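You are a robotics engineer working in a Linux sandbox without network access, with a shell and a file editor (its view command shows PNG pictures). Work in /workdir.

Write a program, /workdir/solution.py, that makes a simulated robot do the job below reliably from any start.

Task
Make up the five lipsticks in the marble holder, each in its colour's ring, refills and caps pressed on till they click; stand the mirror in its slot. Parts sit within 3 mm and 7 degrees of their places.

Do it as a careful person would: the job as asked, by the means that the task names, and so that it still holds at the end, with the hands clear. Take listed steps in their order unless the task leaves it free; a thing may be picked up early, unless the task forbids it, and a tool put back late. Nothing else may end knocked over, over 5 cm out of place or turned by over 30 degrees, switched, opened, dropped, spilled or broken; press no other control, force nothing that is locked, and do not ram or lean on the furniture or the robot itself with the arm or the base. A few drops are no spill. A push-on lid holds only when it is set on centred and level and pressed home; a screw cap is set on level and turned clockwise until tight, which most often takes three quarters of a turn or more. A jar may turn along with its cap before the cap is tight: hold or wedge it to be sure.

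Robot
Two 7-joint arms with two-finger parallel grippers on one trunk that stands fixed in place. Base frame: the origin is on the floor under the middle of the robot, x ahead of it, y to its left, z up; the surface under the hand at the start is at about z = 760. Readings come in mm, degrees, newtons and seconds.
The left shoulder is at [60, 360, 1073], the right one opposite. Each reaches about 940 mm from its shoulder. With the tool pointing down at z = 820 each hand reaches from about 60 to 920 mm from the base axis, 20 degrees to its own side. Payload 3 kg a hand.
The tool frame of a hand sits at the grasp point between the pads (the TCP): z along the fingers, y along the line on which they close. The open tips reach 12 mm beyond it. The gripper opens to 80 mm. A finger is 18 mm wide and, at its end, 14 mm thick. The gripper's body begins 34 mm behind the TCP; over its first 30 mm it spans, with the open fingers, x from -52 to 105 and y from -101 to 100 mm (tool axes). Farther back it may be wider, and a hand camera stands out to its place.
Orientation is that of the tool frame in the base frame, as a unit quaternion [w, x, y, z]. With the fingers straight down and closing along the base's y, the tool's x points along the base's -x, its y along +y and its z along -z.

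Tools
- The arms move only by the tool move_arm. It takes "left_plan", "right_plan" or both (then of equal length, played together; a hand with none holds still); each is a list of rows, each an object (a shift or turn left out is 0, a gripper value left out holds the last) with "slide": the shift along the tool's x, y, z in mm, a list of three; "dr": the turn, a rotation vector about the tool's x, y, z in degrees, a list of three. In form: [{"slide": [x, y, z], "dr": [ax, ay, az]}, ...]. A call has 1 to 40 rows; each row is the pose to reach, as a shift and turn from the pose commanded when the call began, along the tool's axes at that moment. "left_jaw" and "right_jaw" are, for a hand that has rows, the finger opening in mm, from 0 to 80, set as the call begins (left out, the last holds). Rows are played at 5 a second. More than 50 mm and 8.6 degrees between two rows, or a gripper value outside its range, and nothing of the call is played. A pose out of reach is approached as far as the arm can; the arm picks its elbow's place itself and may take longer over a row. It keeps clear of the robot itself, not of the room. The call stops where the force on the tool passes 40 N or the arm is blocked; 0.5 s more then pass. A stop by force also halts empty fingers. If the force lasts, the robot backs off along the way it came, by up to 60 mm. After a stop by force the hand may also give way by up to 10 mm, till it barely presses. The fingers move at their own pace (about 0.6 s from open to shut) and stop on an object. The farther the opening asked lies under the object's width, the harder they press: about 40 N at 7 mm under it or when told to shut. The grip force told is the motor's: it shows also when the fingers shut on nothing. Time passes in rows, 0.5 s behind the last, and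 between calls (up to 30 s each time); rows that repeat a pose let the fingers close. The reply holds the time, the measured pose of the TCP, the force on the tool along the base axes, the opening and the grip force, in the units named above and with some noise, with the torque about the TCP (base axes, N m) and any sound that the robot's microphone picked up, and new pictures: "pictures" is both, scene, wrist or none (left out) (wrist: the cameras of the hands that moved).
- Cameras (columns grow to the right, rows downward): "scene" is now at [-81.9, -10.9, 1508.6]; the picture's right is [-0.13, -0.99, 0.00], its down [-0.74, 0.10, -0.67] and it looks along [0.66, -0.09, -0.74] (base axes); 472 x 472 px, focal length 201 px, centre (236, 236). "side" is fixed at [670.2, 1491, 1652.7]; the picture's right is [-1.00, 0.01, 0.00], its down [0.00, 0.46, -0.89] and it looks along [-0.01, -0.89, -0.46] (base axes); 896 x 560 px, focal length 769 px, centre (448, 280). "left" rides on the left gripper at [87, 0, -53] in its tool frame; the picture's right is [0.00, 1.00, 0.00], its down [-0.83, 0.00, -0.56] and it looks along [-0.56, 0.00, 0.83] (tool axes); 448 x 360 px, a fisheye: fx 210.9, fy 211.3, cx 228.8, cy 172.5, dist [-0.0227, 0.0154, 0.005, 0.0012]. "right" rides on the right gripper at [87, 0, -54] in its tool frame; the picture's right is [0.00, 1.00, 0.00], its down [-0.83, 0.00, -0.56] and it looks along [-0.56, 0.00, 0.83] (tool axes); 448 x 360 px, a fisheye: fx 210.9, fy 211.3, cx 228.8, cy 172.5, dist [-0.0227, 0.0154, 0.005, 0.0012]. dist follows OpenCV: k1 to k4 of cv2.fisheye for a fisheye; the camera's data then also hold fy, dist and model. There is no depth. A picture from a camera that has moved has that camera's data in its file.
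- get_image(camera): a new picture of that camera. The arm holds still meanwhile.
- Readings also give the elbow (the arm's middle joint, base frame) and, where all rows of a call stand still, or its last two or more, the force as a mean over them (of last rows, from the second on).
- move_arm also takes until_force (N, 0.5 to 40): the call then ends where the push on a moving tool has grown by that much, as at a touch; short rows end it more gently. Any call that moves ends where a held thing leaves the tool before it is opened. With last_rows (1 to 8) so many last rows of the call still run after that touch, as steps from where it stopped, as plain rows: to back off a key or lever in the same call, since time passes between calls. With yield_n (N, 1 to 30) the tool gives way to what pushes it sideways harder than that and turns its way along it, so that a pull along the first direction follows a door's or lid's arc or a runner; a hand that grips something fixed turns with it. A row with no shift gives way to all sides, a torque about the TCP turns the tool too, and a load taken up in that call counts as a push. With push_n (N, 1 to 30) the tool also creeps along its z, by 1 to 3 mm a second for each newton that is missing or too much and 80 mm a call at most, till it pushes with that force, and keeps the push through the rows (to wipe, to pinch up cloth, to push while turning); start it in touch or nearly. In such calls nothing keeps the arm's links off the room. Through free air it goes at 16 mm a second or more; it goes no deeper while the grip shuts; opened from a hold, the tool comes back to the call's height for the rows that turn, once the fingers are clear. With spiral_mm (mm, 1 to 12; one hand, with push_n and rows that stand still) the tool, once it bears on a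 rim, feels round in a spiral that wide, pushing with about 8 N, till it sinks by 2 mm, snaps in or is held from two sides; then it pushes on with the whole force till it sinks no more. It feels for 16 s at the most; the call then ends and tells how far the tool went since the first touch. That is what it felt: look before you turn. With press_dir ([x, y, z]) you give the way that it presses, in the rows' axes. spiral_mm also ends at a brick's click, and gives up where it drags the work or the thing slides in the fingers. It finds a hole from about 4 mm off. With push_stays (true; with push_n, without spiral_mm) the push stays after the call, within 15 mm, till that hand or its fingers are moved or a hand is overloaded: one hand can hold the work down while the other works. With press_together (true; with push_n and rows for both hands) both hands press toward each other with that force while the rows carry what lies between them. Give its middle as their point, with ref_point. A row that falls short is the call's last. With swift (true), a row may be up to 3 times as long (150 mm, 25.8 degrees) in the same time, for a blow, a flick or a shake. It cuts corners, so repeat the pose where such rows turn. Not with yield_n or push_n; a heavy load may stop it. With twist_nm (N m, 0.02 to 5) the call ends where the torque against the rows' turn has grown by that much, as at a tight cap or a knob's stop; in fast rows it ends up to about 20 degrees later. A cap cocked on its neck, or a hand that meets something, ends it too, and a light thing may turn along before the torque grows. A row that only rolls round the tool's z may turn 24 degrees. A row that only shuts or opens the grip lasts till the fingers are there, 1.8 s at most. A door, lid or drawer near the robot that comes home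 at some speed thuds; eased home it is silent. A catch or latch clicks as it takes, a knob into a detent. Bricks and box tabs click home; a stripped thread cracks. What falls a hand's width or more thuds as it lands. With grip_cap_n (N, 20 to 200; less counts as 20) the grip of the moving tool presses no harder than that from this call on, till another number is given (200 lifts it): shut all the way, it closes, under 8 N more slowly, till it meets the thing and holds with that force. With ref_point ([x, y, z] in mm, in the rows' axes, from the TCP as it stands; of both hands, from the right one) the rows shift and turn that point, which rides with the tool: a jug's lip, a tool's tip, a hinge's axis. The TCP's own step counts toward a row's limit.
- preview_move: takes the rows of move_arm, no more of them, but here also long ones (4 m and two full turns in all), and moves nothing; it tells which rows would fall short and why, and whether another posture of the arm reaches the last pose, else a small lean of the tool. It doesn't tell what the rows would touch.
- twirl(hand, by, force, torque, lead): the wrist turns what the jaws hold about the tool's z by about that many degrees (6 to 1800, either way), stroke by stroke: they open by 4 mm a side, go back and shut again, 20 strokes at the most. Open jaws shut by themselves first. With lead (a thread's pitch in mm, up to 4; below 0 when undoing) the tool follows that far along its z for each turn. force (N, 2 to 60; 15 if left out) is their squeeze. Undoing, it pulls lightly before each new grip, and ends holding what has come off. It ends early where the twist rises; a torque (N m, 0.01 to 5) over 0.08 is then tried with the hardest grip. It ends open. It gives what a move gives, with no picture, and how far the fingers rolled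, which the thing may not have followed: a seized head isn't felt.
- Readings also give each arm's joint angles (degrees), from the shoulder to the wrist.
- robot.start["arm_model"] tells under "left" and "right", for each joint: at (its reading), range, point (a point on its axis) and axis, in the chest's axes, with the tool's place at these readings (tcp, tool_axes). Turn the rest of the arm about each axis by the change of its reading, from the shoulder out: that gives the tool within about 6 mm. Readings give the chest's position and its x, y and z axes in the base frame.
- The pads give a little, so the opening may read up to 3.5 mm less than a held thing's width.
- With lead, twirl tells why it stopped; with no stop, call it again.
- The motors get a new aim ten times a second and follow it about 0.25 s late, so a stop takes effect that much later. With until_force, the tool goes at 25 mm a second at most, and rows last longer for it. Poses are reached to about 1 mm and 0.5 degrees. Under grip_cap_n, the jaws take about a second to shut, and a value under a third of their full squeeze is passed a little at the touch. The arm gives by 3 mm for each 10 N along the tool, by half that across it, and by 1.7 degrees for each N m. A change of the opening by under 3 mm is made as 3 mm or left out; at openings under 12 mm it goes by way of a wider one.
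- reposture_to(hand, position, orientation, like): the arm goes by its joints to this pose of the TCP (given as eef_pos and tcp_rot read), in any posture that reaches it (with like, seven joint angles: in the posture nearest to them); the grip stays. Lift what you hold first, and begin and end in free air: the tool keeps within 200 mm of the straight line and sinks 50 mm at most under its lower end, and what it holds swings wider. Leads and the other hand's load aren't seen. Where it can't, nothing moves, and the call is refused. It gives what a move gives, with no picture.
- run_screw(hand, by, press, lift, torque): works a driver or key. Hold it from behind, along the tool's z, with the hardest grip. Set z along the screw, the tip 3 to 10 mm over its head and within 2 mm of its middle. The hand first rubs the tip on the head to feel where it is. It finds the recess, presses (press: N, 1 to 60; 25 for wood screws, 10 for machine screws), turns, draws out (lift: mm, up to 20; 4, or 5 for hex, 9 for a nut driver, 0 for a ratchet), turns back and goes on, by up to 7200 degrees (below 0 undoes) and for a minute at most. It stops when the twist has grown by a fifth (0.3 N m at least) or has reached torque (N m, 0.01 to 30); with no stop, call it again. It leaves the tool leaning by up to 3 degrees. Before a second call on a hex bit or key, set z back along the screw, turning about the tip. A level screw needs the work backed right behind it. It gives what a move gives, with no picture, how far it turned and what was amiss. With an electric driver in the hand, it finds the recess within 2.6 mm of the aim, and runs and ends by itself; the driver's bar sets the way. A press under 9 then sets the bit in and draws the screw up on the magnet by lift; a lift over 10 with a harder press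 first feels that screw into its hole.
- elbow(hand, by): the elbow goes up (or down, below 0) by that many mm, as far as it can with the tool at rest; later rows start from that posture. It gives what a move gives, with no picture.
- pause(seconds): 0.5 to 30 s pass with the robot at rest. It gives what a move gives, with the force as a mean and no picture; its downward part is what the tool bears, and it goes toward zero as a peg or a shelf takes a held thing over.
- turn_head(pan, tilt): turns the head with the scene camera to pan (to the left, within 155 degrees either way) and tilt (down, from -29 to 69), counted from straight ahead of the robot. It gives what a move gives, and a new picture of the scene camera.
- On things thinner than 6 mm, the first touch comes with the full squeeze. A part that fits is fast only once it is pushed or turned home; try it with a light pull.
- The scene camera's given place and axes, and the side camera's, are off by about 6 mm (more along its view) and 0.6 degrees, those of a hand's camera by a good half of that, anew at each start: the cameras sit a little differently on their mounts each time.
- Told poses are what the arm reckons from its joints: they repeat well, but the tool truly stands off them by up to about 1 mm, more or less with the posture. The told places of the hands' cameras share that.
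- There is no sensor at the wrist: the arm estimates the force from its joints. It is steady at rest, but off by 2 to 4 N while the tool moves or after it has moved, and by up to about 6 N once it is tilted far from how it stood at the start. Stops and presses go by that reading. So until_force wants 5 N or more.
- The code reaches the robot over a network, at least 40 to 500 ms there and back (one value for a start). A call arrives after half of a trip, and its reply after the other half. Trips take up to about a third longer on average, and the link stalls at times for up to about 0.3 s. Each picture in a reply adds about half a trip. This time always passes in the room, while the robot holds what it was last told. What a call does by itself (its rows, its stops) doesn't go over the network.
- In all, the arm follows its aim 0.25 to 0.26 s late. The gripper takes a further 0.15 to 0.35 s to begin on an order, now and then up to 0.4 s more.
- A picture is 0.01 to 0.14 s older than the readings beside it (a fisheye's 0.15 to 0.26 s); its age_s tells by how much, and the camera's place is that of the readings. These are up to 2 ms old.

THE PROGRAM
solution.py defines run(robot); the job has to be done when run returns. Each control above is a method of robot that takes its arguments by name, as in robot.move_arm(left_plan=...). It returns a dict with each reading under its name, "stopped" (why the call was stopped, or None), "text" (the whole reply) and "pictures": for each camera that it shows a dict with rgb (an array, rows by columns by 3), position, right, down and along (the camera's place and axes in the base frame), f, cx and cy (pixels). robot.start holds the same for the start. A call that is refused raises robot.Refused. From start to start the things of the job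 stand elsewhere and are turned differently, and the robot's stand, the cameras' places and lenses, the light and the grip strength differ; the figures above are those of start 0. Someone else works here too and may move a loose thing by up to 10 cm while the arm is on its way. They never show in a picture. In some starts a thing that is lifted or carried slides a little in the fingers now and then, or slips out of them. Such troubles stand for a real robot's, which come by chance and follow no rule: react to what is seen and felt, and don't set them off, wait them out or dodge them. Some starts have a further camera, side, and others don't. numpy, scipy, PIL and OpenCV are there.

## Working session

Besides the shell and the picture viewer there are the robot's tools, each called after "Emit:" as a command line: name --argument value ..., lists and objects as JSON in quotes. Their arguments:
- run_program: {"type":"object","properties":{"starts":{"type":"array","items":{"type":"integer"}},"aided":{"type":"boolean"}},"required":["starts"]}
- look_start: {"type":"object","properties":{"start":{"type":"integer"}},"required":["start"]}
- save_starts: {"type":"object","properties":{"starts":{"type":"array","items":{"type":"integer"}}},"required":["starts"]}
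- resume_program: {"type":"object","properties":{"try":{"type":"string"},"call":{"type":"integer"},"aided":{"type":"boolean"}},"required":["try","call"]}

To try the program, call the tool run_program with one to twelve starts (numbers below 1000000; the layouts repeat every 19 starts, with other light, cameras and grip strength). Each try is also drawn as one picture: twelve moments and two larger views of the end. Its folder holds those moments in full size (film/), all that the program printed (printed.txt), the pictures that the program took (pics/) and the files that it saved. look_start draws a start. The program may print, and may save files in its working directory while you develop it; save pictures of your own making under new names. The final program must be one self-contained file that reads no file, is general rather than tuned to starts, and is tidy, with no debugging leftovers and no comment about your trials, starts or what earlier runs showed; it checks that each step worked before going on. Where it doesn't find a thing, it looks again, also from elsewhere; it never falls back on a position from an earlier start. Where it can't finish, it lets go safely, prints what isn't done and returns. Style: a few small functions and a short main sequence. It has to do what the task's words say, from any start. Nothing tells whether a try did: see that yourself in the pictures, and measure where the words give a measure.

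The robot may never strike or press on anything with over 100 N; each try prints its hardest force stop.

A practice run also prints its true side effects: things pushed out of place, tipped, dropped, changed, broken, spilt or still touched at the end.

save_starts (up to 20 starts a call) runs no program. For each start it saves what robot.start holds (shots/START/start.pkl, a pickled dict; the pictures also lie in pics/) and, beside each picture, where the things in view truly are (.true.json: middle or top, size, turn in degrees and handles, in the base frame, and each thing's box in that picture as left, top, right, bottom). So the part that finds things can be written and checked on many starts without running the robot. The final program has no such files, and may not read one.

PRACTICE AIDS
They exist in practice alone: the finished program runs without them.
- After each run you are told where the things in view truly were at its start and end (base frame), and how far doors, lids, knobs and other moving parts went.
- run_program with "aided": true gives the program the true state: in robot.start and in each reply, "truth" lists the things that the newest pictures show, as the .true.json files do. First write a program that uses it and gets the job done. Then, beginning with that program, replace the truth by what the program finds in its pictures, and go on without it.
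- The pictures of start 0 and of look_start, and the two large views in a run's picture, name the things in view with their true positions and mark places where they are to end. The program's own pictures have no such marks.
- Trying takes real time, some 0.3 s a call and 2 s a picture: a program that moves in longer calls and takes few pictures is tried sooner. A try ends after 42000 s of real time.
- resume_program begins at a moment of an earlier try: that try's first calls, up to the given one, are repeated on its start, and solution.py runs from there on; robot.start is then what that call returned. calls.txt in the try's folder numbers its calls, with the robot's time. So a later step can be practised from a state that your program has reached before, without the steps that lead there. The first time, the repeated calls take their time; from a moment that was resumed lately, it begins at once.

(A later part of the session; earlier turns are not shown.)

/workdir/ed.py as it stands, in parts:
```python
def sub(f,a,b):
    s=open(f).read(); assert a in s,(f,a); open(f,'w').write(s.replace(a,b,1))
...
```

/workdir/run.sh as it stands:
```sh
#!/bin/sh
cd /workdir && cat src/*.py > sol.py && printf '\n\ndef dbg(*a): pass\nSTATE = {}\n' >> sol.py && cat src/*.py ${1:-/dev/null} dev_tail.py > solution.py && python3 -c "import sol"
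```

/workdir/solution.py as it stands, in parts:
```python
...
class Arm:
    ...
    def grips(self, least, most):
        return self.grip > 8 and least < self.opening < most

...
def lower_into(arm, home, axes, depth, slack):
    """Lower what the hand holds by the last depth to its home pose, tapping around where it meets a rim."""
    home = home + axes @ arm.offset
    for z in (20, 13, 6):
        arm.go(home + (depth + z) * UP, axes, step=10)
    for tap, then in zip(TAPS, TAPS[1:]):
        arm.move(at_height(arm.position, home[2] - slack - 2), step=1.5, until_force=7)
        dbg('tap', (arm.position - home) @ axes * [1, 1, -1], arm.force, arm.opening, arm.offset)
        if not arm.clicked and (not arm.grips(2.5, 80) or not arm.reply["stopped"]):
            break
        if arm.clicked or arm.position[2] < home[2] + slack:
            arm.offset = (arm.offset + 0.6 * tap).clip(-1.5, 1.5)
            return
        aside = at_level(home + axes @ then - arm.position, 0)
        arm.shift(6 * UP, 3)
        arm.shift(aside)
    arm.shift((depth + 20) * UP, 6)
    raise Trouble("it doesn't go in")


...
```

```bash
cd /workdir && cat src/h_survey.py src/e_scene.py; cat dev_tail.py
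```

```text
# ---------------------------------------------------------------- getting about and looking

TRANSIT, HIGH = 920.0, 1080.0
LOOKOUTS = [(540, 0, 1040), (430, 100, 1080), (650, 60, 1080)]
# Views as a shift from the holder (y toward the arm's side), a height and a yaw.
RING_VIEWS = [(0, 0, 990, 0), (0, 0, 890, 30), (0, 0, 890, -50), (0, 0, 890, -130)]
TRAY_VIEWS = [(60, 150, 980, -170), (60, 330, 1040, -170), (20, 270, 1000, -90), (70, 250, 980, 0),
              (70, 430, 1070, 0), (-40, 330, 1040, 0), (-40, 150, 980, 0), (0, 0, 990, 0)]


def clear_height(scene, arm, poses, least):
    """The lowest height at which the hand stays well clear of other things in all these poses."""
    positions, axes = (np.array(column) for column in zip(*poses))
    for z in np.arange(least, HIGH, 20):
        tips = in_base(at_level(positions, z), axes, mirrored(grid([0], [0, 50], [12, 45]).reshape(-1, 3)))
        room = min(scene.clutter_gap(tips).min() - 5, scene.gap(tips + 15 * UP).min())
        if min(body_room(scene, arm, at_level(positions, z), axes).min(), room) > 9:
            return z
    return HIGH


def travel(scene, arm, position, axes, **options):
    """Go up, across and down to a pose, or to the lowest clear place above it."""
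    position = at_height(position, clear_height(scene, arm, [(position, axes)], position[2]) + 30 * arm.has_mirror)
    way = [arm.pose, *arm.path(arm.pose, (position, axes), 25)]
    near = np.linalg.norm((position - arm.position)[:2]) < 15 and angle_between(arm.axes, axes) < 10
    across = np.linalg.norm((position - arm.position)[:2]) > 40 or arm.held or arm.has_mirror
    z = 0 if near else clear_height(scene, arm, way, TRANSIT if across else 900) + 30 * arm.has_mirror
    if arm.position[2] < z - 5:
        arm.go(at_height(arm.position, z))
    if position[2] < z - 5:
        arm.go(at_height(position, z), axes)
    arm.go(position, axes, **options)


def look_from(scene, arm, position, axes):
    travel(scene, arm, arm.within_reach(position, axes), axes, jaw=None if arm.held or arm.has_mirror else 80, hold=2, pictures="wrist")
    return arm.view()


def park(scene, arm):
    """Take the hand out of the other one's way, and untwist the arm there."""
    spot = np.array([min(scene.middle[0], 600) - 20, arm.sign * max(arm.sign * scene.middle[1] + 330, 300), HIGH])
    if np.linalg.norm(arm.position - spot) > 50:
        travel(scene, arm, spot, attitude(-90 * arm.sign))
    if arm.twisted and not (arm.held or arm.has_mirror):
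        arm.reposture(spot + 40 * UP, attitude(-90 * arm.sign))


def tour(scene, arm, stops):
    poses = [(at_height(scene.middle, z) + [x, arm.sign * y, 0], attitude(arm.sign * yaw)) for x, y, z, yaw in stops]
    return [arm.look(arm.within_reach(position, axes), axes) for position, axes in poses]


def find_holder(scene, arm):
    """Search for the holder from above."""
    views = []
    for spot in LOOKOUTS:
        arm.go(at_height(arm.position, max(arm.position[2], 1040)))
        views.append(arm.look(np.multiply(spot, [1, arm.sign, 1.0]), attitude(0)))
        holder, score = search_holder(views)
        dbg('search holder', holder, score)
        if score > 0.5:
            scene.holder = holder
            return
    raise Trouble("the holder doesn't show")


def calibrate_eye(scene, arm):
    """Learn how the arm's camera sits and how it sees white."""
    arm.eye.mount = np.zeros(6)
    find_holder(scene, arm)
    scene.middle = scene.holder
    views = tour(scene, arm, RING_VIEWS)
    holder, misfit = calibrate(arm.eye, views, scene.holder)
    dbg('calibrated', holder, misfit, arm.eye.mount)
    if misfit > 0.5:
        raise Trouble(f"the {arm.side} camera can't be calibrated")
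    arm.eye.white = marble_white(views[1:], holder)
    scene.holder, _ = calibrate(arm.eye, [View(view.picture, arm.eye, 80) for view in views], holder)


def survey(scene, arm, reach=130):
    """Find the tray on the arm's side, the parts within reach of its rim, the mirror and all else; each time from new places."""
    shift = np.random.default_rng(scene.surveys).uniform([-20, -25, 0, -12], [20, 0, 15, 12]) * (arm.side in scene.trays)
    scene.surveys += 1
    arm.go(at_height(arm.position, max(arm.position[2], 980)), jaw=80)
    views = tour(scene, arm, TRAY_VIEWS + shift)
    arm.go(at_height(arm.position, 1040))
    park(scene, arm)
    cells = grid(np.arange(250, 900, CELL), scene.middle[1] + np.sort(arm.sign * np.arange(0, 620, CELL)), [0])[:, :, 0]
    tray, score = search_tray(views, cells)
    dbg('tray', tray, score)
    if score < 0.3:
        raise Trouble(f"the {arm.side} tray doesn't show")
    scene.trays[arm.side] = tray
    mirror, score = search_mirror(views, cells)
    dbg('mirror', mirror, score)
    if score > 0.25:
        scene.mirror = mirror
    scene.hide_fixtures(views)
    scene.parts = [part for part in scene.parts if scene.side_of(part.centre) != arm.side]
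    scene.parts += find_parts(views, cells, depth_in(tray, cells) > -reach, [tray])
    scene.stands[arm.side] = search_stands(views, tray)
    scene.map_clutter(views, arm.sign)
    for p in scene.parts:
        if scene.side_of(p.centre) == arm.side: dbg('   ', str(p), p.centre, p.axis, p.quality, p.chroma)


def look_twice(scene, arm, position, axes):
    """Two views of what lies under a pose: one with the hand turned aside, the last one from the pose itself."""
    yaw = yaw_and_lean(axes)[0]
    aside = yaw - 80 * np.sign(arm.wrist_turn(position, yaw)[1] + 1e-6)
    return [look_from(scene, arm, at_height(position, max(position[2], 900)), attitude(aside)),
            look_from(scene, arm, position, axes)]


def sight_part(scene, views, part):
    """Renew the pose of a loose part from close views. True if they show it."""
    scene.hide_fixtures(views)
    for other in scene.parts:
        if other is not part:
            hide_part(views, other)
    rough = Patch(views, part.colour, part.centre, 2.0, 42).fit_resting(part, scene.trays.values(), 3)
    patch = Patch(views, part.colour, rough.centre, 1.1)
    found = patch.fit(rough, scene.trays.values())
    paint, gold, around = patch.shares(found)
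    dbg('sight', str(part), found.centre, found.axis, 'moved', found.centre - part.centre, 'q', part.quality, paint, gold, found.quality)
    # From close above, an upright wall may mirror the tray, so that little but the gold shows.
    if found.quality > 0.28 or (found.axis[2] > 0.9 and paint + gold - 2 * around > 0.35):
        part.centre, part.axis = found.centre, found.axis
        return True
    return False


def sight_holder(scene, arm, look):
    """Renew the holder's pose from the views that look takes, and search for it where they miss it. Gives the views."""
    for _ in range(3):
        views = look()
        for name in scene.placed:
            hide_part(views, scene.seat(*name), 1.5)
        holder, score = fit_holder(views, scene.holder)
        dbg('holder', holder, holder - scene.holder, score)
        if score > 0.45:
            scene.holder = holder
            return views
        find_holder(scene, arm)
    raise Trouble("the holder doesn't show clearly")


def aim_at_holder(scene, arm, goal):
    """Bring the hand over the pose that goal gives for the holder, and give that pose as it is seen from there."""
    def look():
        position, axes = goal()
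        return look_twice(scene, arm, at_height(position, TRANSIT), axes)
    sight_holder(scene, arm, look)
    return goal()


def read_holder(scene, arm):
    """The parts that stand in the holder, as kind and colour, from a view across its row."""
    def look():
        yaw = scene.holder[2] % 180 - 90
        return [look_from(scene, arm, at_height(scene.holder, TRANSIT) - 30 * heading(yaw), attitude(yaw))]
    if arm.twisted:
        park(scene, arm)
    view, = sight_holder(scene, arm, look)
    note('read', arm, holder=scene.holder, placed=list(scene.placed))
    return [(kind, colour) for colour, ring in zip(COLOURS, place(scene.holder, RINGS))
            for kind in list(PROFILES)[:parts_in_ring(view, colour, ring)]]


def sight_held(arm):
    """Renew the pose of the held part, which may have slid, from the hand's last picture."""
    part, view = arm.load, View(arm.reply["pictures"][arm.side], arm.eye, arm.opening)
    patch = Patch([view], part.colour, part.centre, 0.9, least=0)
    found = patch.fit_free(part, np.array([part.axis, arm.axes[:, 1]]), np.zeros((0, 3)))
    free = patch.fit_free(found, np.eye(3), arm.axes.T[:1])
    dbg('held', arm.held.centre, arm.held.axis, 'slid', (found.centre - part.centre) @ arm.axes, found.quality, 'free', (free.centre - part.centre) @ arm.axes, (free.axis - part.axis) @ arm.axes, free.quality)
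    note('held', arm)
    if found.quality < 0.25:
        raise Trouble(f"the {part} doesn't show in the fingers")
    arm.held.centre = arm.held.centre + ((found.centre - part.centre) @ part.axis) * arm.held.axis


def sight_mirror(scene, arm, mirror, foot):
    """The pose of the standing mirror from close views, or None where it isn't near this pose."""
    views = look_twice(scene, arm, *mirror_grasp(arm, mirror, TRANSIT))
    found, score = max((fit_mirror(views, mirror + k * heading(mirror[2] + 90), foot) for k in (-6, 0, 6)), key=lambda fit: fit[1])
    dbg('mirror', found, found - mirror, score)
    note('mirror', arm, mirror=found)
    return found if score > 0.2 else None


# ---------------------------------------------------------------- the scene

HOLDER_HALF = np.array([117.5, 42.5])
VOXEL = 4.0
PLOT = grid(np.arange(160, 1000, VOXEL), np.arange(-800, 720, VOXEL), [0])[:, :, 0]
LEVELS = np.arange(TABLE + 3, 1100, 2 * VOXEL)
FAR = 15.0


def bare_floor(view, trays):
    """The pixels that show the table, a tray or a known thing."""
    rays = view.eye.rays @ view.axes
    spots = view.origin + rays * (TABLE - view.origin[2]) / np.minimum(rays[..., 2:], -0.05)
    wood = (np.linalg.norm(cv2.GaussianBlur(view.chroma, (0, 0), 1) - WOOD, axis=-1) < 0.08) & (view.valid > 0)
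    wood &= view.light > np.median(view.light[wood]) - 0.4
    return view.valid * np.any([wood, view.free == 0] + [depth_in(tray, spots) > -5 for tray in trays], 0)


def flatness(views, cells):
    """How well the views agree on a pattern at the table's height, up to 1."""
    blur, spots, total, energy, weights = ndimage.gaussian_filter, at_level(cells, TABLE + 3), 0, 0, 0
    for view in views:
        weight, light = ndimage.minimum_filter(view.sample(view.free, spots), 3), view.sample(blur(view.light, 0.8), spots)
        detail = light - blur(light * weight, 2.5) / (blur(weight, 2.5) + 1e-6)
        total, energy, weights = total + weight * detail, energy + weight * detail ** 2, weights + weight
    shared = blur((total ** 2 - energy) / np.maximum(weights - 1, 1), 2.2)
    return (weights > 2.5) * shared / (blur(energy, 2.2) + 0.003 * weights + 1e-6)


def clutter_heights(views, cells, trays):
    """How high unknown things may reach over each cell: up to where the views see the floor past them."""
    masks = [np.dstack([view.valid, bare_floor(view, trays)]) for view in views]
    seen, free = np.moveaxis([sum(view.sample(mask, at_level(cells, z)) for view, mask in zip(views, masks))
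                              for z in LEVELS[LEVELS < 1040]], -1, 0)
    solid, height = free < 0.4 + 0.12 * seen, LEVELS[:len(seen), None, None] - TABLE
    rooted = ndimage.binary_opening(solid & (np.cumsum(~solid, 0) <= 2) & (seen > 0.5), np.ones((2, 2, 2)))
    rooted = np.max(rooted * height, 0) * rooted[0]
    # Tall things may overhang within their footprint, and of mirror-like things only the top shows.
    nearby = ndimage.grey_dilation(ndimage.grey_opening(rooted, 3), (5, 21))
    tops = ndimage.binary_opening(solid & (seen > 3.5) & (height < 100), np.ones((1, 3, 3)))
    tops = np.max(tops * height, 0) * (ndimage.maximum_filter(rooted, 21) < 200)
    low = np.where(flatness(views, cells) > 0.42, np.minimum(rooted, 3), np.maximum(rooted, tops))
    heights = np.where(nearby > 130, np.maximum(np.minimum(nearby, 4 * rooted), tops), low)
    return np.maximum(ndimage.grey_opening(heights, 5), np.minimum(heights, 3))  # specks are shadows


def gaps_around(tops):
    """At each level and cell, the distance from things with these tops (below nil: within them)."""
    def across(mask):
        return VOXEL * cv2.distanceTransform(mask.astype(np.uint8), cv2.DIST_L2, cv2.DIST_MASK_PRECISE).clip(0, 99)
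    outside = np.array([across(tops < z) for z in LEVELS])
    drops = (LEVELS - LEVELS[0]).astype(np.float32)[:, None, None]
    return np.array([np.hypot(outside[:i + 1], drops[i::-1]).min(0)
                     - np.minimum(across(tops >= z), 2 * VOXEL * (1 + np.maximum(tops - z, 0) // (2 * VOXEL)))
                     for i, z in enumerate(LEVELS)], np.float32)


class Scene:
    """What is known of the things on the table."""

    def __init__(self):
        self.holder = self.middle = self.mirror = None
        self.trays, self.stands = {}, {}
        self.parts, self.tried, self.surveys, self.refusals = [], [], 0, 0
        # Parts in the holder and those that clicked there, each as kind and colour.
        self.placed, self.clicked, self.mirror_placed = [], [], False
        self.heights, self.clutter = np.zeros(PLOT.shape[:2]), np.full((len(LEVELS), *PLOT.shape[:2]), FAR, np.float32)

    def side_of(self, point):
        return "left" if point[1] > self.middle[1] else "right"

    def due(self, kind):
        """The colours whose lipsticks need a part of this kind next."""
        return [colour for colour in COLOURS if sum(name[1] == colour for name in self.placed) == list(PROFILES).index(kind)]

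    def unclicked(self, kind):
        """The colours whose lipsticks end in a part of this kind that isn't pressed home."""
        return [colour for name, colour in self.placed if name == kind != "case" and (kind, colour) not in self.clicked]

    def tries_at(self, part):
        """The tool's axes in the earlier tries at a part where it is now."""
        return [axes for spot, axes in self.tried if np.linalg.norm(spot - part.centre) < 8]

    def seat(self, kind, colour):
        """The part as it is to sit in the holder."""
        ring = place(self.holder, RINGS)[list(COLOURS).index(colour)]
        return Part(kind, colour, at_height(ring, SEATS[kind] + PROFILES[kind][-1][1] / 2), UP)

    def slot(self):
        """The mirror's pose in the holder."""
        return np.array([*place(self.holder, [[0, SLOT_ROW, 0]])[0, :2], self.holder[2]])

    def hide_fixtures(self, views):
        """Leave the holder, what sits in it and the mirror out of these views."""
        for view in views:
            view.free = view.valid.copy()
            hide(view, place(self.holder, grid([-112, 112], [-32, 12], [HOLDER_TOP]).reshape(-1, 3)))
            if self.mirror is not None:
                hide(view, mirror_outline(self.mirror, TRAY_FLOOR))
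        for kind, colour in self.placed:
            hide_part(views, self.seat(kind, colour), 2)

    def map_clutter(self, views, sign):
        """Renew the map of all other things on one side of the table."""
        for view in views:
            hide(view, place(self.holder, grid(*[[-h - 2, h + 2] for h in HOLDER_HALF], [TABLE, HOLDER_TOP]).reshape(-1, 3)))
        for part in self.parts:
            hide_part(views, part, 3)
        side = sign * (PLOT[0, :, 1] - self.middle[1]) > 0
        self.heights[:, side] = clutter_heights(views, PLOT[:, side], self.trays.values())
        self.heights *= np.all([depth_in(tray, PLOT) < -6 for tray in self.trays.values()], 0)
        self.heights *= PLOT[..., 0] > min(tray[0] for tray in self.trays.values()) - TRAY_HALF[0] - 45
        self.heights *= depth_in(self.holder, PLOT, HOLDER_HALF) < -12
        self.clutter = gaps_around(TABLE + np.where(self.heights > 150, 285, self.heights))

    def clutter_gap(self, points):
        index = (points - PLOT[0, 0] - LEVELS[0] * UP) / [VOXEL, VOXEL, 2 * VOXEL]
        return ndimage.map_coordinates(self.clutter, np.moveaxis(index[..., [2, 0, 1]], -1, 0), order=1, mode="nearest")

    def blocks(self):
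        """The upright fixtures: pose, half sizes, corner radius and top of each."""
        yield self.holder, HOLDER_HALF, 0, HOLDER_TOP
        for side, tray in self.trays.items():
            yield from ((at_height(spot, 0), (9, 9), 9, STAND_TOP) for spot in place(tray, self.stands[side]))
        if self.mirror is not None:
            yield self.mirror, (MIRROR_HALF, 2.5), 0, TRAY_FLOOR + MIRROR_HEIGHT
            yield self.mirror, (45, 9), 0, TRAY_FLOOR + 16

    def without(self, part):
        scene = copy.copy(self)
        scene.parts = [other for other in self.parts if other is not part]
        return scene

    def gap(self, points):
        """The distance of these points from the nearest known thing above the floor, up to FAR."""
        flat = points.reshape(-1, 3)
        gaps = np.full(len(flat), FAR)

        def add(centre, reach, top, gap):
            near = np.flatnonzero(flat[:, 2] < top + FAR)
            near = near[np.hypot(*(flat[near, :2] - centre[:2]).T) < reach + FAR]
            gaps[near] = np.minimum(gaps[near], gap(flat[near]))
        for tray in self.trays.values():
            add(tray, 154, TRAY_RIM, lambda p: beyond(np.maximum(-depth_in(tray, p, corner=0), depth_in(tray, p) - 4), p[:, 2] - TRAY_RIM))
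        for pose, half, corner, top in self.blocks():
            add(pose, np.hypot(*half), top, lambda p: beyond(-depth_in(pose, p, half, corner), p[:, 2] - top))
        for part in self.parts + [self.seat(*name) for name in self.placed]:
            add(part.centre, 30, part.centre[2] + half_height(part.kind, part.axis[2]), part.gap)
        return gaps.reshape(points.shape[:-1])

    def identify(self, kind):
        """The loose parts of one kind, by the colour that each must have."""
        colours = [colour for colour in COLOURS if (kind, colour) not in self.placed]
        parts = [part for part in self.parts if part.kind == kind]

        def misfit(part, colour):
            hue = (bearing(part.chroma) - bearing(COLOURS[colour])) / 9
            purity = np.log(max(part.chroma[0], 0.01) / (COLOURS[colour][0] + 0.04)) / 0.16
            doubt = max(1 - part.quality / (0.4 if abs(part.axis[2]) > 0.9 else 0.6), 0)
            return hue ** 2 + purity ** 2 + 25 * doubt
        cost = [[misfit(part, colour) for part in parts] + [18] * 5 for colour in colours]
        found = {colours[i]: parts[j] for i, j in zip(*linear_sum_assignment(cost)) if j < len(parts)}
        for colour, part in found.items():
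            part.colour = colour
        return found


# ---- development only
import pickle as _pickle, time as _time, traceback as _tb
np.set_printoptions(suppress=True, linewidth=200)
_LOG = open('log.txt', 'w')
def dbg(*a):
    print(*[np.round(x, 2) if isinstance(x, (np.ndarray, float, np.floating)) else x for x in a], file=_LOG, flush=True)
class _Spy:
    def __init__(s, robot): s._r = robot; s.start = robot.start; s.Refused = robot.Refused; s.n = 0; s.pics = []
    def __getattr__(s, name):
        def call(**k):
            r = getattr(s._r, name)(**k); s.n += 1
            extra = [l for l in r['text'].split('\n') if l and not l.startswith(('left_', 'right_', 'chest', 'head', 'clock', 'left joints', 'right joints', 'pictures', 'stops so'))]
            o = {a: v for a, v in k.items() if 'plan' not in a and a != 'pictures'}
            line = [f'  #{s.n}', name if name != 'move_arm' else '', f"t{r.get('clock')}"]
            for side in ('left', 'right'):
                if (side + '_plan' in k or k.get('hand') == side) and side + '_eef_pos' in r:
                    line += [side[0], len(k.get(side + '_plan', [])), r[side + '_eef_pos'], 'F', r[side + '_contact_force'], 'w', r[side + '_opening'], r[side + '_finger_force'], 'q', np.round(r[side + '_joint angles']).astype(int)]
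            for side, p in (r.get('pictures') or {}).items():
                s.pics.append(dict(p, side=side, call=s.n, opening=r.get(side + '_opening'), tcp=r.get(side + '_eef_pos'), rot=r.get(side + '_tcp_rot'))); line.append(f'pic{len(s.pics)-1}')
            dbg(*line, o or '', *[e.replace('the force on the tool changed by as much as was asked; the commanded pose now lies on the row', 'touch')[:160] for e in extra])
            return r
        return call
def snapshot(scene, arms):
    d = {k: v for k, v in vars(scene).items() if k != 'clutter'}
    d['parts'] = [dict(vars(p)) for p in scene.parts]; d['heights'] = scene.heights.astype(np.float16)
    d['placed'] = list(scene.placed); d['clicked'] = list(scene.clicked); d['stands'] = dict(scene.stands); d['tried'] = list(scene.tried); d['trays'] = dict(scene.trays)
    STATE.setdefault('scenes', []).append(d); dbg('snapshot', len(STATE['scenes']) - 1)
    for a in arms.values(): STATE[a.side] = (a.eye.mount, a.eye.white)
def note(tag, arm, **more):
    STATE.setdefault('notes', []).append(dict(more, tag=tag, side=arm.side, pic=len(arm.robot.pics) - 1, pose=arm.pose, opening=arm.opening, held=arm.held and dict(vars(arm.held))))
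_run = run
STATE = {}
def run(robot):
    spy = _Spy(robot); t = _time.process_time()
    try: _run(spy)
    except Exception:
        dbg(_tb.format_exc()); print('CRASH', _tb.format_exc().splitlines()[-1])
    finally:
        dbg('cpu', _time.process_time() - t)
        _pickle.dump(dict(pics=spy.pics, state=STATE), open('dump.pkl', 'wb'))
```

```bash
cd /workdir && cat src/c_holder.py src/d_things.py
```

```text
# ---------------------------------------------------------------- the holder

RINGS = np.array([[(i - 2) * RING_PITCH, RING_ROW, HOLDER_TOP] for i in range(5)])
CIRCLE = heading(np.arange(0, 360, 10.0))


def ring_score(view, colour, centres):
    """How well a ring of this colour shows around each of these centres, up to 1."""
    def circle(image, radius):
        return view.sample(image, centres[..., None, :] + radius * CIRCLE)
    paint = view.looks(colour) * view.valid
    return (circle(paint, 16.8) - circle(paint, 19.2)).mean(-1) / 2 + \
        (circle(paint, 15.7) - circle(paint, 21.5)).mean(-1) / 2


def search_holder(views):
    """The holder's pose anywhere in front of the robot, and how well its rings show there."""
    cells = grid(np.arange(280, 860, 2.0), np.arange(-340, 300, 2.0), [HOLDER_TOP])[:, :, 0]
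    radius = np.linalg.norm(grid(*[np.arange(-24, 25, 2.0)] * 2), axis=-1)
    ring, around = abs(radius - 15.7) < 2.5, abs(radius - 22) < 2
    kernel = ring / ring.sum() - around / around.sum()
    maps = [np.max([cv2.filter2D(v.sample(v.looks(colour) * v.valid, cells), -1, kernel) for v in views], 0)
            for colour in COLOURS]
    best = (-1, None)
    for angle in range(0, 360, 2):
        shifts = np.round(place([0, 0, angle], RINGS)[:, :2] / 2).astype(int)
        total = sum(np.roll(np.minimum(m, 0.6), -shift, (0, 1)) for m, shift in zip(maps, shifts)) / 3
        cell = np.unravel_index(total.argmax(), total.shape)
        best = max(best, (total[cell], [*cells[cell][:2], angle]), key=lambda b: b[0])
    return np.array(best[1]), best[0]


def sight_rings(view, holder, reach):
    """The rings that show in a view: their numbers and the points at which they seem to lie."""
    seen = {}
    for i, (colour, centre) in enumerate(zip(COLOURS, place(holder, RINGS))):
        if view.sample(view.valid, centre + 20 * CIRCLE).min() > 0.5:
            tries = centre + grid(*[np.arange(-reach, reach + 0.1, 1.5)] * 2, [0]).reshape(-1, 3)
            point, score = refine(lambda points: ring_score(view, colour, points * [1, 1, 0] + HOLDER_TOP * UP),
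                                  tries[ring_score(view, colour, tries).argmax()], [0.8, 0.8, 1], 7, 30)
            if score > 0.35:
                seen[i] = at_height(point, HOLDER_TOP)
    return seen


def fit_holder(views, holder):
    """Refine the holder's pose on as much of its rings as shows. Gives the pose and a score up to 1."""
    def rings(poses, radius):
        return np.moveaxis(place(poses, (RINGS[:, None] + radius * CIRCLE).reshape(-1, 3)).reshape(-1, 5, len(CIRCLE), 3), 1, 0)

    def score(poses, inner, outer):
        total = 0
        for view, weight in zip(views, weights):
            for colour, on, off, w in zip(COLOURS, rings(poses, inner), rings(poses, outer), weight):
                total = total + (view.sample(view.looks(colour), on) - view.sample(view.looks(colour), off)) @ w[0]
        return total / (np.sum(weights) + 10)
    for inner, outer, spread in ((15.7, 21.5, 2.5), (16.6, 19.4, 0.6)):
        weights = [view.sample(view.free, rings(holder, 15)) * view.sample(view.free, rings(holder, 21)) for view in views]
        holder, _ = refine(lambda poses: score(poses, inner, outer), holder, [spread, spread, spread / 2], 8, 30)
    return holder, score(holder[None], 15.7, 21.5)[0]


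def parts_in_ring(view, colour, ring):
    """How many parts of a lipstick stand in a ring, from the paint and gold on the side that faces the camera."""
    facing = unit(at_level(view.origin - ring, 0))

    def share(name, radius, low, high):
        skin = grid([radius], [-3, 0, 3], np.arange(low, high, 1.0)).reshape(-1, 3)
        return view.sample(view.looks(name), place([*ring[:2], bearing(facing)], skin)).mean()
    if share(colour, 6, 829, 838) > 0.35:
        return 3 if share(colour, 9, 812, 824) > share("gold", 9, 812, 824) else 2
    return int(share("gold", 8, 800, 830) + share(colour, 11, 792, 801) > 0.4)


def marble_white(views, holder):
    marble = place(holder, grid(np.arange(-105, 106, 5.0), [14, 18, 22], [HOLDER_TOP]).reshape(-1, 3))
    return np.median(np.vstack([v.white + v.sample(v.chroma, marble)[v.sample(v.valid, marble) > 0.9]
                                for v in views]), 0)


def calibrate(eye, views, holder):
    """Fit the camera's mount to rings seen from several sides. Gives the holder's pose and the misfit."""
    sights = [(view, i, np.array(view.project(point))) for view in views
              for i, point in sight_rings(view, holder, 9).items()]
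    if len(sights) < 10:
        return holder, np.inf

    def errors(x):
        for view in views:
            view.aim(x[:6])
        rings = place(x[6:], RINGS)
        return np.concatenate([view.project(rings[i]) - pixel for view, i, pixel in sights]
                              + [x[:6] / [15, 15, 15, 2, 2, 2]])
    fit = least_squares(errors, [*eye.mount, *holder], loss="soft_l1", f_scale=0.4)
    eye.mount = fit.x[:6]
    return fit.x[6:], np.sqrt(np.mean(errors(fit.x) ** 2))


# ---------------------------------------------------------------- trays and mirror

TRAY_HALF, TRAY_CORNER = np.array([90.0, 124.0]), 15.0
MIRROR_HALF, MIRROR_HEIGHT, MIRROR_GRIP, STAND_TOP = 40.0, 85.0, 72.0, 774.0


def depth_in(pose, points, half=TRAY_HALF, corner=TRAY_CORNER):
    """How far these points lie inside a rounded oblong, by default a tray's outline (below nil: outside)."""
    offset = points - at_height(pose, 0)
    x, y = (abs(offset @ heading(pose[2] + 90 * i)) - half[i] + corner for i in (0, 1))
    return corner - beyond(x, y)


def fit_tray(views, tray, spread):
    """Fit a tray's outline, grey within and wood without. Gives its pose and a score up to 1."""
    rim = [(sx * TRAY_HALF[0], y, sx, 0) for sx in (-1, 1) for y in np.arange(-105, 106, 7)] + \
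          [(x, sy * TRAY_HALF[1], 0, sy) for sy in (-1, 1) for x in np.arange(-70, 71, 7)]
    rim = np.array(rim, float)
    spots, outward = np.c_[rim[:, :2], np.zeros(len(rim))], np.c_[rim[:, 2:], np.zeros(len(rim))]

    def score(poses, gap):
        total = weights = 0
        for view in views:
            sight = view.origin - place(tray, spots)
            wall_shows = np.sum(sight * place([0, 0, tray[2]], outward), 1) > 0
            edge = spots + np.where(wall_shows, TABLE, TRAY_RIM)[:, None] * UP
            weight = view.sample(view.valid, place(tray, edge)) * (200 / np.linalg.norm(sight, axis=1)) ** 4
            inner, outer = (view.sample(view.looks("grey"), place(poses, edge + k * gap * outward)) for k in (-1, 1))
            total, weights = total + (inner - outer) @ weight, weights + weight.sum()
        return total / (weights + 1e-6)
    for gap in (max(spread, 2), 1.2):
        tray, _ = refine(lambda poses: score(poses, gap), tray, [gap, gap, gap / 2], 7, 30)
    return tray, score(tray[None], 3)[0]


def mosaic(views, name, cells):
    """The mean of a map over the views that show each cell, the better views counting more."""
    total = weights = 0
    for view in views:
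        weight = view.sample(view.free, cells) * view.merit(cells)
        total, weights = total + weight * view.sample(view.looks(name), cells), weights + weight
    return (total / (weights + 0.02)).astype(np.float32)


def best_matches(image, cells, kernel, angles, count):
    """The poses at which a turned kernel matches an image best, no two of them close together."""
    matches = np.array([cv2.filter2D(image, -1, kernel(a), borderType=cv2.BORDER_CONSTANT) for a in angles])
    best = matches.max(0)
    peaks = np.argwhere(best == ndimage.maximum_filter(best, 9))
    peaks = peaks[np.argsort(-best[tuple(peaks.T)])[:count]]
    return [np.array([*cells[i, j, :2], angles[matches[:, i, j].argmax()]]) for i, j in peaks]


def search_tray(views, cells):
    def kernel(angle):
        depth = depth_in([0, 0, angle], grid(*[np.arange(-160, 161, CELL)] * 2, [0])[:, :, 0])
        inner, outer = (depth > 0) & (depth < 12), (depth < 0) & (depth > -12)
        return inner / inner.sum() - outer / outer.sum()
    guesses = best_matches(mosaic(views, "grey", at_level(cells, TRAY_FLOOR)), cells, kernel, range(-90, 90, 4), 3)
    return max((fit_tray(views, pose, 4) for pose in guesses), key=lambda fit: fit[1])


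def search_stands(views, tray):
    """The small empty rings that are fixed on a tray, in its own frame."""
    local = grid(np.arange(-76, 77, 1.0), np.arange(-110, 111, 1.0), [STAND_TOP])[:, :, 0]
    radius = np.linalg.norm(grid(*[np.arange(-9, 10)] * 2), axis=-1)
    ring, hole = abs(radius - 7.2) < 1, radius < 4
    cells = place(tray, local)
    match = cv2.filter2D(mosaic(views, "light", cells), -1, ring / ring.sum() - hole / hole.sum())
    match *= ndimage.uniform_filter(mosaic(views, "grey", cells), 15)
    return local[(match == ndimage.maximum_filter(match, 21)) & (match > 0.35)]


def mirror_edges(foot):
    """Points along the mirror's top and sides, and for each the way out of the mirror."""
    top = [(x, 0, foot + MIRROR_HEIGHT, 0, 0, 1) for x in np.arange(-38, 39, 4)]
    sides = [(k * MIRROR_HALF, 0, foot + z, k, 0, 0) for k in (-1, 1) for z in np.arange(24, 84, 5)]
    return np.hsplit(np.array(top + sides, float), 2)


def mirror_score(views, poses, foot, gap):
    """How well the gold frame shows for these poses, up to 1."""
    edges, outward = mirror_edges(foot)
    ends = np.array([[k * 37, 0, foot + MIRROR_HEIGHT] for k in (-1, 1) for _ in range(5)], float)
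    edges, outward = np.vstack([edges, ends]), np.vstack([outward, np.tile(UP, (10, 1))])
    spots, total, weights = place(poses, edges - outward * 0.7), 0, 0
    tangent = place(poses * [0, 0, 1], np.cross(outward, [0, 1, 0]))
    tangent[:, -10:] = place(poses * [0, 0, 1], np.tile([0, 1, 0], (10, 1)))
    for view in views:
        sight = spots - view.origin
        across = unit(np.cross(sight, tangent))
        weight = view.sample(view.valid, spots) * (200 / np.linalg.norm(sight.mean((0, 1)))) ** 2
        on, left, right = (view.sample(view.looks("gold"), spots + k * across) for k in (0, -gap, gap))
        near = sum(view.sample(view.looks("gold"), spots + k * across) for k in (-1.5, 1.5))
        total, weights = total + (weight * (on + near - 1.5 * (left + right)) / 3).sum(-1), weights + weight.sum(-1)
    return total / (weights + 5)


def fit_mirror(views, mirror, foot=TRAY_FLOOR):
    return refine(lambda poses: mirror_score(views, poses, foot, 5), mirror, [1.5, 1.5, 1.5], 9, 30)


def search_mirror(views, cells):
    """The standing mirror, found by its top edge."""
    def kernel(angle):
        window = grid(*[np.arange(-48, 49, CELL)] * 2, [0])[:, :, 0]
        along, across = abs(window @ heading(angle)), abs(window @ heading(angle + 90))
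        edge, beside = (along < MIRROR_HALF) & (across < 2.5), (along < MIRROR_HALF + 7) & (across < 9)
        return edge / edge.sum() - beside / beside.sum()
    gold = mosaic(views, "gold", at_level(cells, TRAY_FLOOR + MIRROR_HEIGHT))
    return max((fit_mirror(views, pose) for pose in best_matches(gold, cells, kernel, range(0, 180, 5), 4)),
               key=lambda fit: fit[1])


def hide(view, corners):
    """Leave out the pixels within the outline of these points."""
    if (corners - view.origin).dot(view.axes[2]).min() > 0:
        hull = cv2.convexHull(np.round(np.stack(view.project(corners), -1)).astype(np.int32))
        cv2.fillConvexPoly(view.free, hull, 0)


def mirror_outline(mirror, foot):
    edges, outward = mirror_edges(foot)
    rim = np.vstack([edges + 1.5 * outward, [[-41.5, 0, foot], [41.5, 0, foot]]])
    return place(mirror, np.vstack([rim + [0, 3.5, 0], rim - [0, 3.5, 0]]))


# ---------------------------------------------------------------- lipstick parts

@dataclass(eq=False)
class Part:
    kind: str
    colour: str
    centre: np.ndarray
    axis: np.ndarray
    gain: float = 0.0
    quality: float = 0.0
    chroma: np.ndarray = None

    def __str__(self):
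        return f"{self.colour} {self.kind}"

    @property
    def length(self):
        return PROFILES[self.kind][-1][1]

    @property
    def radius(self):
        return max(piece[2] for piece in PROFILES[self.kind])

    def point(self, s):
        """The point of the axis that lies s above the lower end."""
        return self.centre + np.multiply.outer(np.asarray(s, float) - self.length / 2, self.axis)

    def carried(self, old, new):
        """The part as it rides along from one pose (position, axes) to another."""
        rotation = new[1] @ old[1].T
        return replace(self, centre=new[0] + rotation @ (self.centre - old[0]), axis=rotation @ self.axis)

    def gap(self, points):
        """The distance of these points from the part."""
        offset = points - self.point(0)
        along = offset @ self.axis
        side = np.sqrt(np.maximum((offset * offset).sum(-1) - along * along, 0))
        return np.min([beyond(side - radius, abs(along - (low + high) / 2) - (high - low) / 2)
                       for low, high, radius, _ in PROFILES[self.kind]], 0)


def half_height(kind, rise):
    """How far a part reaches below its centre when its axis has this upward share."""
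    length, level = PROFILES[kind][-1][1], np.sqrt(np.maximum(1 - rise ** 2, 0))
    return np.max([(length / 2 - s) * rise + radius * level
                   for low, high, radius, _ in PROFILES[kind] for s in (low, high)], 0)


def floor_at(trays, points):
    return TABLE + (TRAY_FLOOR - TABLE) * np.any([depth_in(tray, points) > 0 for tray in trays], 0)


class Patch:
    """The pixels around a point in the best views, on which guesses at a part are rated."""

    def __init__(self, views, colour, centre, step, reach=36, most=4, least=0.4):
        columns = []
        views = [v for v in views if v.sample(v.free, centre + 14 * CIRCLE).mean() >= least]
        for view in sorted(views, key=lambda v: -v.merit(centre))[:most]:
            size = np.linalg.norm(view.origin - centre) / view.picture["f"]
            stride, (x, y), half = max(1, round(step / size)), view.project(centre), 1.25 * reach / size
            box = np.s_[max(int(y - half), 0):int(y + half):stride, max(int(x - half), 0):int(x + half):stride]
            rays = view.eye.rays[box] @ view.axes
            keep = (np.linalg.norm(np.cross(rays, centre - view.origin), axis=-1) < reach) & (view.free[box] > 0)
            maps = [image[box][keep] for image in (view.chroma, view.looks(colour), view.looks("gold"), view.blend(colour))]
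            same = [*(view.origin - centre), stride ** 2 * size / min(len(views), most)]
            columns.append(np.column_stack([rays[keep], np.tile(same, (keep.sum(), 1)), *maps]))
        data = np.vstack(columns or [np.zeros((0, 12))]).astype(np.float32)
        self.centre, self.blur = centre, np.float32(step)
        self.rays, self.origins, self.weight, self.chroma = data[:, :3], data[:, 3:6], data[:, 6], data[:, 7:9]
        self.paint, self.gold, blend = data[:, 9:].T
        self.worth = [self.weight * (2 * np.maximum(share, 0.6 * blend) - 0.9) for share in (self.paint, self.gold)]

    def cover(self, kind, centres, axes, grown=0):
        """For each guess and pixel, how much of the pixel shows the part's paint and how much its gold."""
        rays, origins, length = self.rays, self.origins, PROFILES[kind][-1][1]
        axes = axes.astype(np.float32)
        base = (centres - self.centre - axes * length / 2).astype(np.float32)
        cos = axes @ rays.T
        sin = np.sqrt(1.000001 - np.minimum(cos * cos, 1))
        side = abs(np.cross(base, axes) @ rays.T - axes @ np.cross(rays, origins).T) / sin
        along = ((base @ rays.T - (origins * rays).sum(1)) * cos
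                 - (base * axes).sum(1)[:, None] + axes @ origins.T) / sin
        inside = {False: -99, True: -99}
        for low, high, radius, is_gold in PROFILES[kind]:
            bulge = np.sqrt(np.maximum((radius + grown) ** 2 - side * side, 0)) * abs(cos)
            ends = bulge + ((high - low) / 2 + grown) * sin - abs(along - (high + low) / 2 * sin)
            inside[is_gold] = np.maximum(inside[is_gold], np.minimum(radius + grown - side, ends))
        paint, gold = (np.clip(0.5 + inside[k] / self.blur, 0, 1) for k in (False, True))
        both, gold_in_front = np.maximum(paint + gold - 1, 0), (cos > 0) == PROFILES[kind][0][3]
        return paint - both * gold_in_front, gold - both * ~gold_in_front

    def gain(self, kind, centres, axes):
        """The area that looks as each guess would have it, less the area that doesn't."""
        paint, gold = self.cover(kind, centres, axes)
        return paint @ self.worth[0] + gold @ self.worth[1]

    def shares(self, part):
        """How much of the part's paint and of its gold shows in place, and how much paint shows around it."""
        pose = part.kind, part.centre[None], part.axis[None]
        paint, gold = (share[0] * self.weight for share in self.cover(*pose))
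        around = (sum(self.cover(*pose, 6)) - sum(self.cover(*pose, 3)))[0] * self.weight
        return [share @ seen / (share.sum() + 10) for share, seen in ((paint, self.paint), (gold, self.gold), (around, self.paint))]

    def rated(self, part):
        """The part with its gain, and with a quality up to 1."""
        paint, gold, around = self.shares(part)
        quality = np.sqrt(paint * max(gold, 0.3 * (part.kind == "cap"))) - around
        return replace(part, gain=float(self.gain(part.kind, part.centre[None], part.axis[None])[0]), quality=float(quality))

    def fit_resting(self, part, trays, spread, rounds=7):
        """Refine a guess that stands upright or lies flat."""
        def poses(rows):
            axes = heading(rows[:, 2]) if abs(part.axis[2]) < 0.7 else np.sign(part.axis[2]) * UP + 0 * rows
            return rows * [1, 1, 0] + (floor + half_height(part.kind, axes[:, 2]))[:, None] * UP, axes
        floor = floor_at(trays, part.centre)
        row, _ = refine(lambda rows: self.gain(part.kind, *poses(rows)), [*part.centre[:2], bearing(part.axis)],
                        [spread, spread, 3 * spread], rounds, 24)
        centres, axes = poses(row[None])
        return self.rated(replace(part, centre=centres[0], axis=axes[0]))

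    def fit_free(self, part, shifts, tilts, spread=2):
        """Refine a guess by shifting it along some directions and tilting it toward others."""
        def poses(rows):
            return part.centre + rows[:, :len(shifts)] @ shifts, unit(20 * part.axis + rows[:, len(shifts):] @ tilts)
        start = np.zeros(len(shifts) + len(tilts))
        row, _ = refine(lambda rows: self.gain(part.kind, *poses(rows)), start, start + spread, 10, 36)
        centres, axes = poses(row[None])
        return self.rated(replace(part, centre=centres[0], axis=axes[0]))

    def fit(self, part, trays):
        """Refine a guess: upright or flat, unless it clearly leans on something; a cap either way round."""
        guesses = [part] + [replace(part, centre=part.centre + 4 * part.axis, axis=-part.axis)] * (part.kind == "cap")
        resting = max((self.fit_resting(guess, trays, 1.3) for guess in guesses), key=lambda fit: fit.gain)
        free = self.fit_free(resting, np.eye(3), np.eye(3))
        low = free.centre[2] - half_height(free.kind, free.axis[2])
        leans = 0.2 < abs(free.axis[2]) < 0.97 and abs(low - 763) < 7 and free.gain > 1.2 * resting.gain
        part = free if leans else resting
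        return replace(part, chroma=self.paint_chroma(part))

    def guess(self, kind, colour, seed, trays):
        """The best rough pose, lying or standing, that puts the part's paint near the seed."""
        length = PROFILES[kind][-1][1]
        painted = np.array([piece[:2] for piece in PROFILES[kind] if not piece[3]])
        shifts = length / 2 - np.linspace(painted.min() + 7, painted.max() - 7, 3)
        level = np.repeat(heading(np.arange(0, 360, 20.0)), 3, 0)
        axes = np.vstack([level, np.repeat([UP, -UP if kind == "cap" else UP], 25, 0)])
        offsets = np.vstack([level * np.tile(shifts, 18)[:, None],
                             np.tile(grid(*[np.arange(-8, 9, 4)] * 2, [0]).reshape(-1, 3), (2, 1))])
        centres = at_height(seed, floor_at(trays, seed)) + offsets + half_height(kind, axes[:, 2])[:, None] * UP
        gains = self.gain(kind, centres, axes)
        return Part(kind, colour, centres[gains.argmax()], axes[gains.argmax()], gains.max())

    def paint_chroma(self, part):
        """The chroma of the reddest fifth of the part's paint, which mirrors its surroundings least."""
        paint = self.cover(part.kind, part.centre[None], part.axis[None], -1)[0][0] * self.paint > 0.5
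        chroma = self.chroma[paint] if paint.any() else np.zeros((1, 2))
        return np.median(chroma[chroma[:, 0] >= np.percentile(chroma[:, 0], 80)], 0)


def outline(part, margin=0.5):
    """Points on the rims of a part's cylinders, a set for each cylinder."""
    a = unit(np.cross(part.axis, [0.6, 0.48, 0.64]))
    circle = CIRCLE[::3, :1] * a + CIRCLE[::3, 1:2] * np.cross(part.axis, a)
    return [np.vstack([part.point(s) + (radius + margin) * circle for s in (low - margin, high + margin)])
            for low, high, radius, _ in PROFILES[part.kind]]


def hide_part(views, part, margin=0.5):
    for view, points in itertools.product(views, outline(part, margin)):
        hide(view, points)


def paint_seeds(views, colour, cells, wanted):
    """Where in the wanted cells the views agree on a blob of this paint."""
    for z in (773, 800):
        paint = ndimage.gaussian_filter(mosaic(views, colour, at_level(cells, z)), 5.5 / CELL)
        peaks = (paint == ndimage.maximum_filter(paint, 11)) & (paint > (0.15 if z == 773 else 0.27)) & wanted
        yield from at_level(cells, z)[peaks]


def detect(views, colour, seed, trays):
    """The part that best explains a blob of paint, or None."""
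    patch = Patch(views, colour, seed, 2.6, 46)
    guesses = [patch.guess(kind, colour, seed, trays) for kind in PROFILES]
    least = max(0.4 * max(g.gain for g in guesses), 25)
    part = max((patch.fit_resting(g, trays, 2.5, 6) for g in guesses if g.gain > least),
               key=lambda p: p.gain, default=None)
    return part if part and part.quality > 0.15 else None


def find_parts(views, cells, wanted, trays):
    """All parts in the wanted cells that the views still show, clearest first."""
    found = []
    for _ in range(3):
        guesses = [detect(views, colour, seed, trays) for colour in COLOURS
                   for seed in paint_seeds(views, colour, cells, wanted)]
        before = len(found)
        for guess in sorted(filter(None, guesses), key=lambda g: -g.gain * g.quality):
            if Patch(views, guess.colour, guess.centre, 2.6).rated(guess).gain > 0.6 * guess.gain:
                part = Patch(views, guess.colour, guess.centre, 1.5, most=5).fit(guess, trays)
                if part.quality > 0.25:
                    found.append(part)
                    hide_part(views, part)
        if len(found) == before:
            break
    return found
```

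```bash
cd /workdir && cat ed.py && python3 - <<'E'
from ed import *
sub(J, '''(not arm.grips(2.5, 80) or not arm.reply["stopped"]):''', '''(not arm.grips(2.5, 80) or arm.position[2] < home[2] - slack - 1):''')
E
./run.sh && grep -n "home\[2\] - slack - 1" solution.py; ls; df -h /workdir | tail -1; free -m
```

```text
def sub(f,a,b):
    s=open(f).read(); assert a in s,(f,a); open(f,'w').write(s.replace(a,b,1))
def between(f,a,b,new):
    s=open(f).read(); i=s.index(a); j=s.index(b,i) if b else len(s); open(f,'w').write(s[:i]+new+s[j:])
A,B,C,D,S,F,G,H,J=['/workdir/src/'+n+'.py' for n in 'a_base b_view c_holder d_things e_scene f_arm g_plan h_survey i_job'.split()]
1663:        if not arm.clicked and (not arm.grips(2.5, 80) or arm.position[2] < home[2] - slack - 1):
__pycache__
build.sh
col.py
collect.py
data
dev_restore.py
dev_tail.py
ed.py
geo.py
harness.py
lg.sh
lg2.py
lg3.py
lib0.py
mos.py
pics
run.sh
runs
sheet.py
shots
sol.py
solution.py
src
src_old1
src_old2
src_old3
start0
t_cal.py
t_case.py
t_dump.py
t_edge.py
t_flat.py
t_flip.py
t_gold.py
t_hand.py
t_hard.py
t_held.py
t_hs.py
t_hull.py
t_map.py
t_map2.py
t_map3.py
t_mem.py
t_met.py
t_over.py
t_parts.py
t_plan.py
t_push.py
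t_refit.py
t_scene.py
t_show.py
t_sight.py
t_snap.py
t_snap2.py
t_stack.py
t_stands.py
t_stats.py
t_stuck.py
t_taps.py
t_tray.py
t_x.py
tmp_main.py
truth.py
v
/dev/vda        252G  6.6G   75G   9% /
               total        used        free      shared  buff/cache   available
Mem:            3984         398        3500          13         321        3586
Swap:              0           0           0
```

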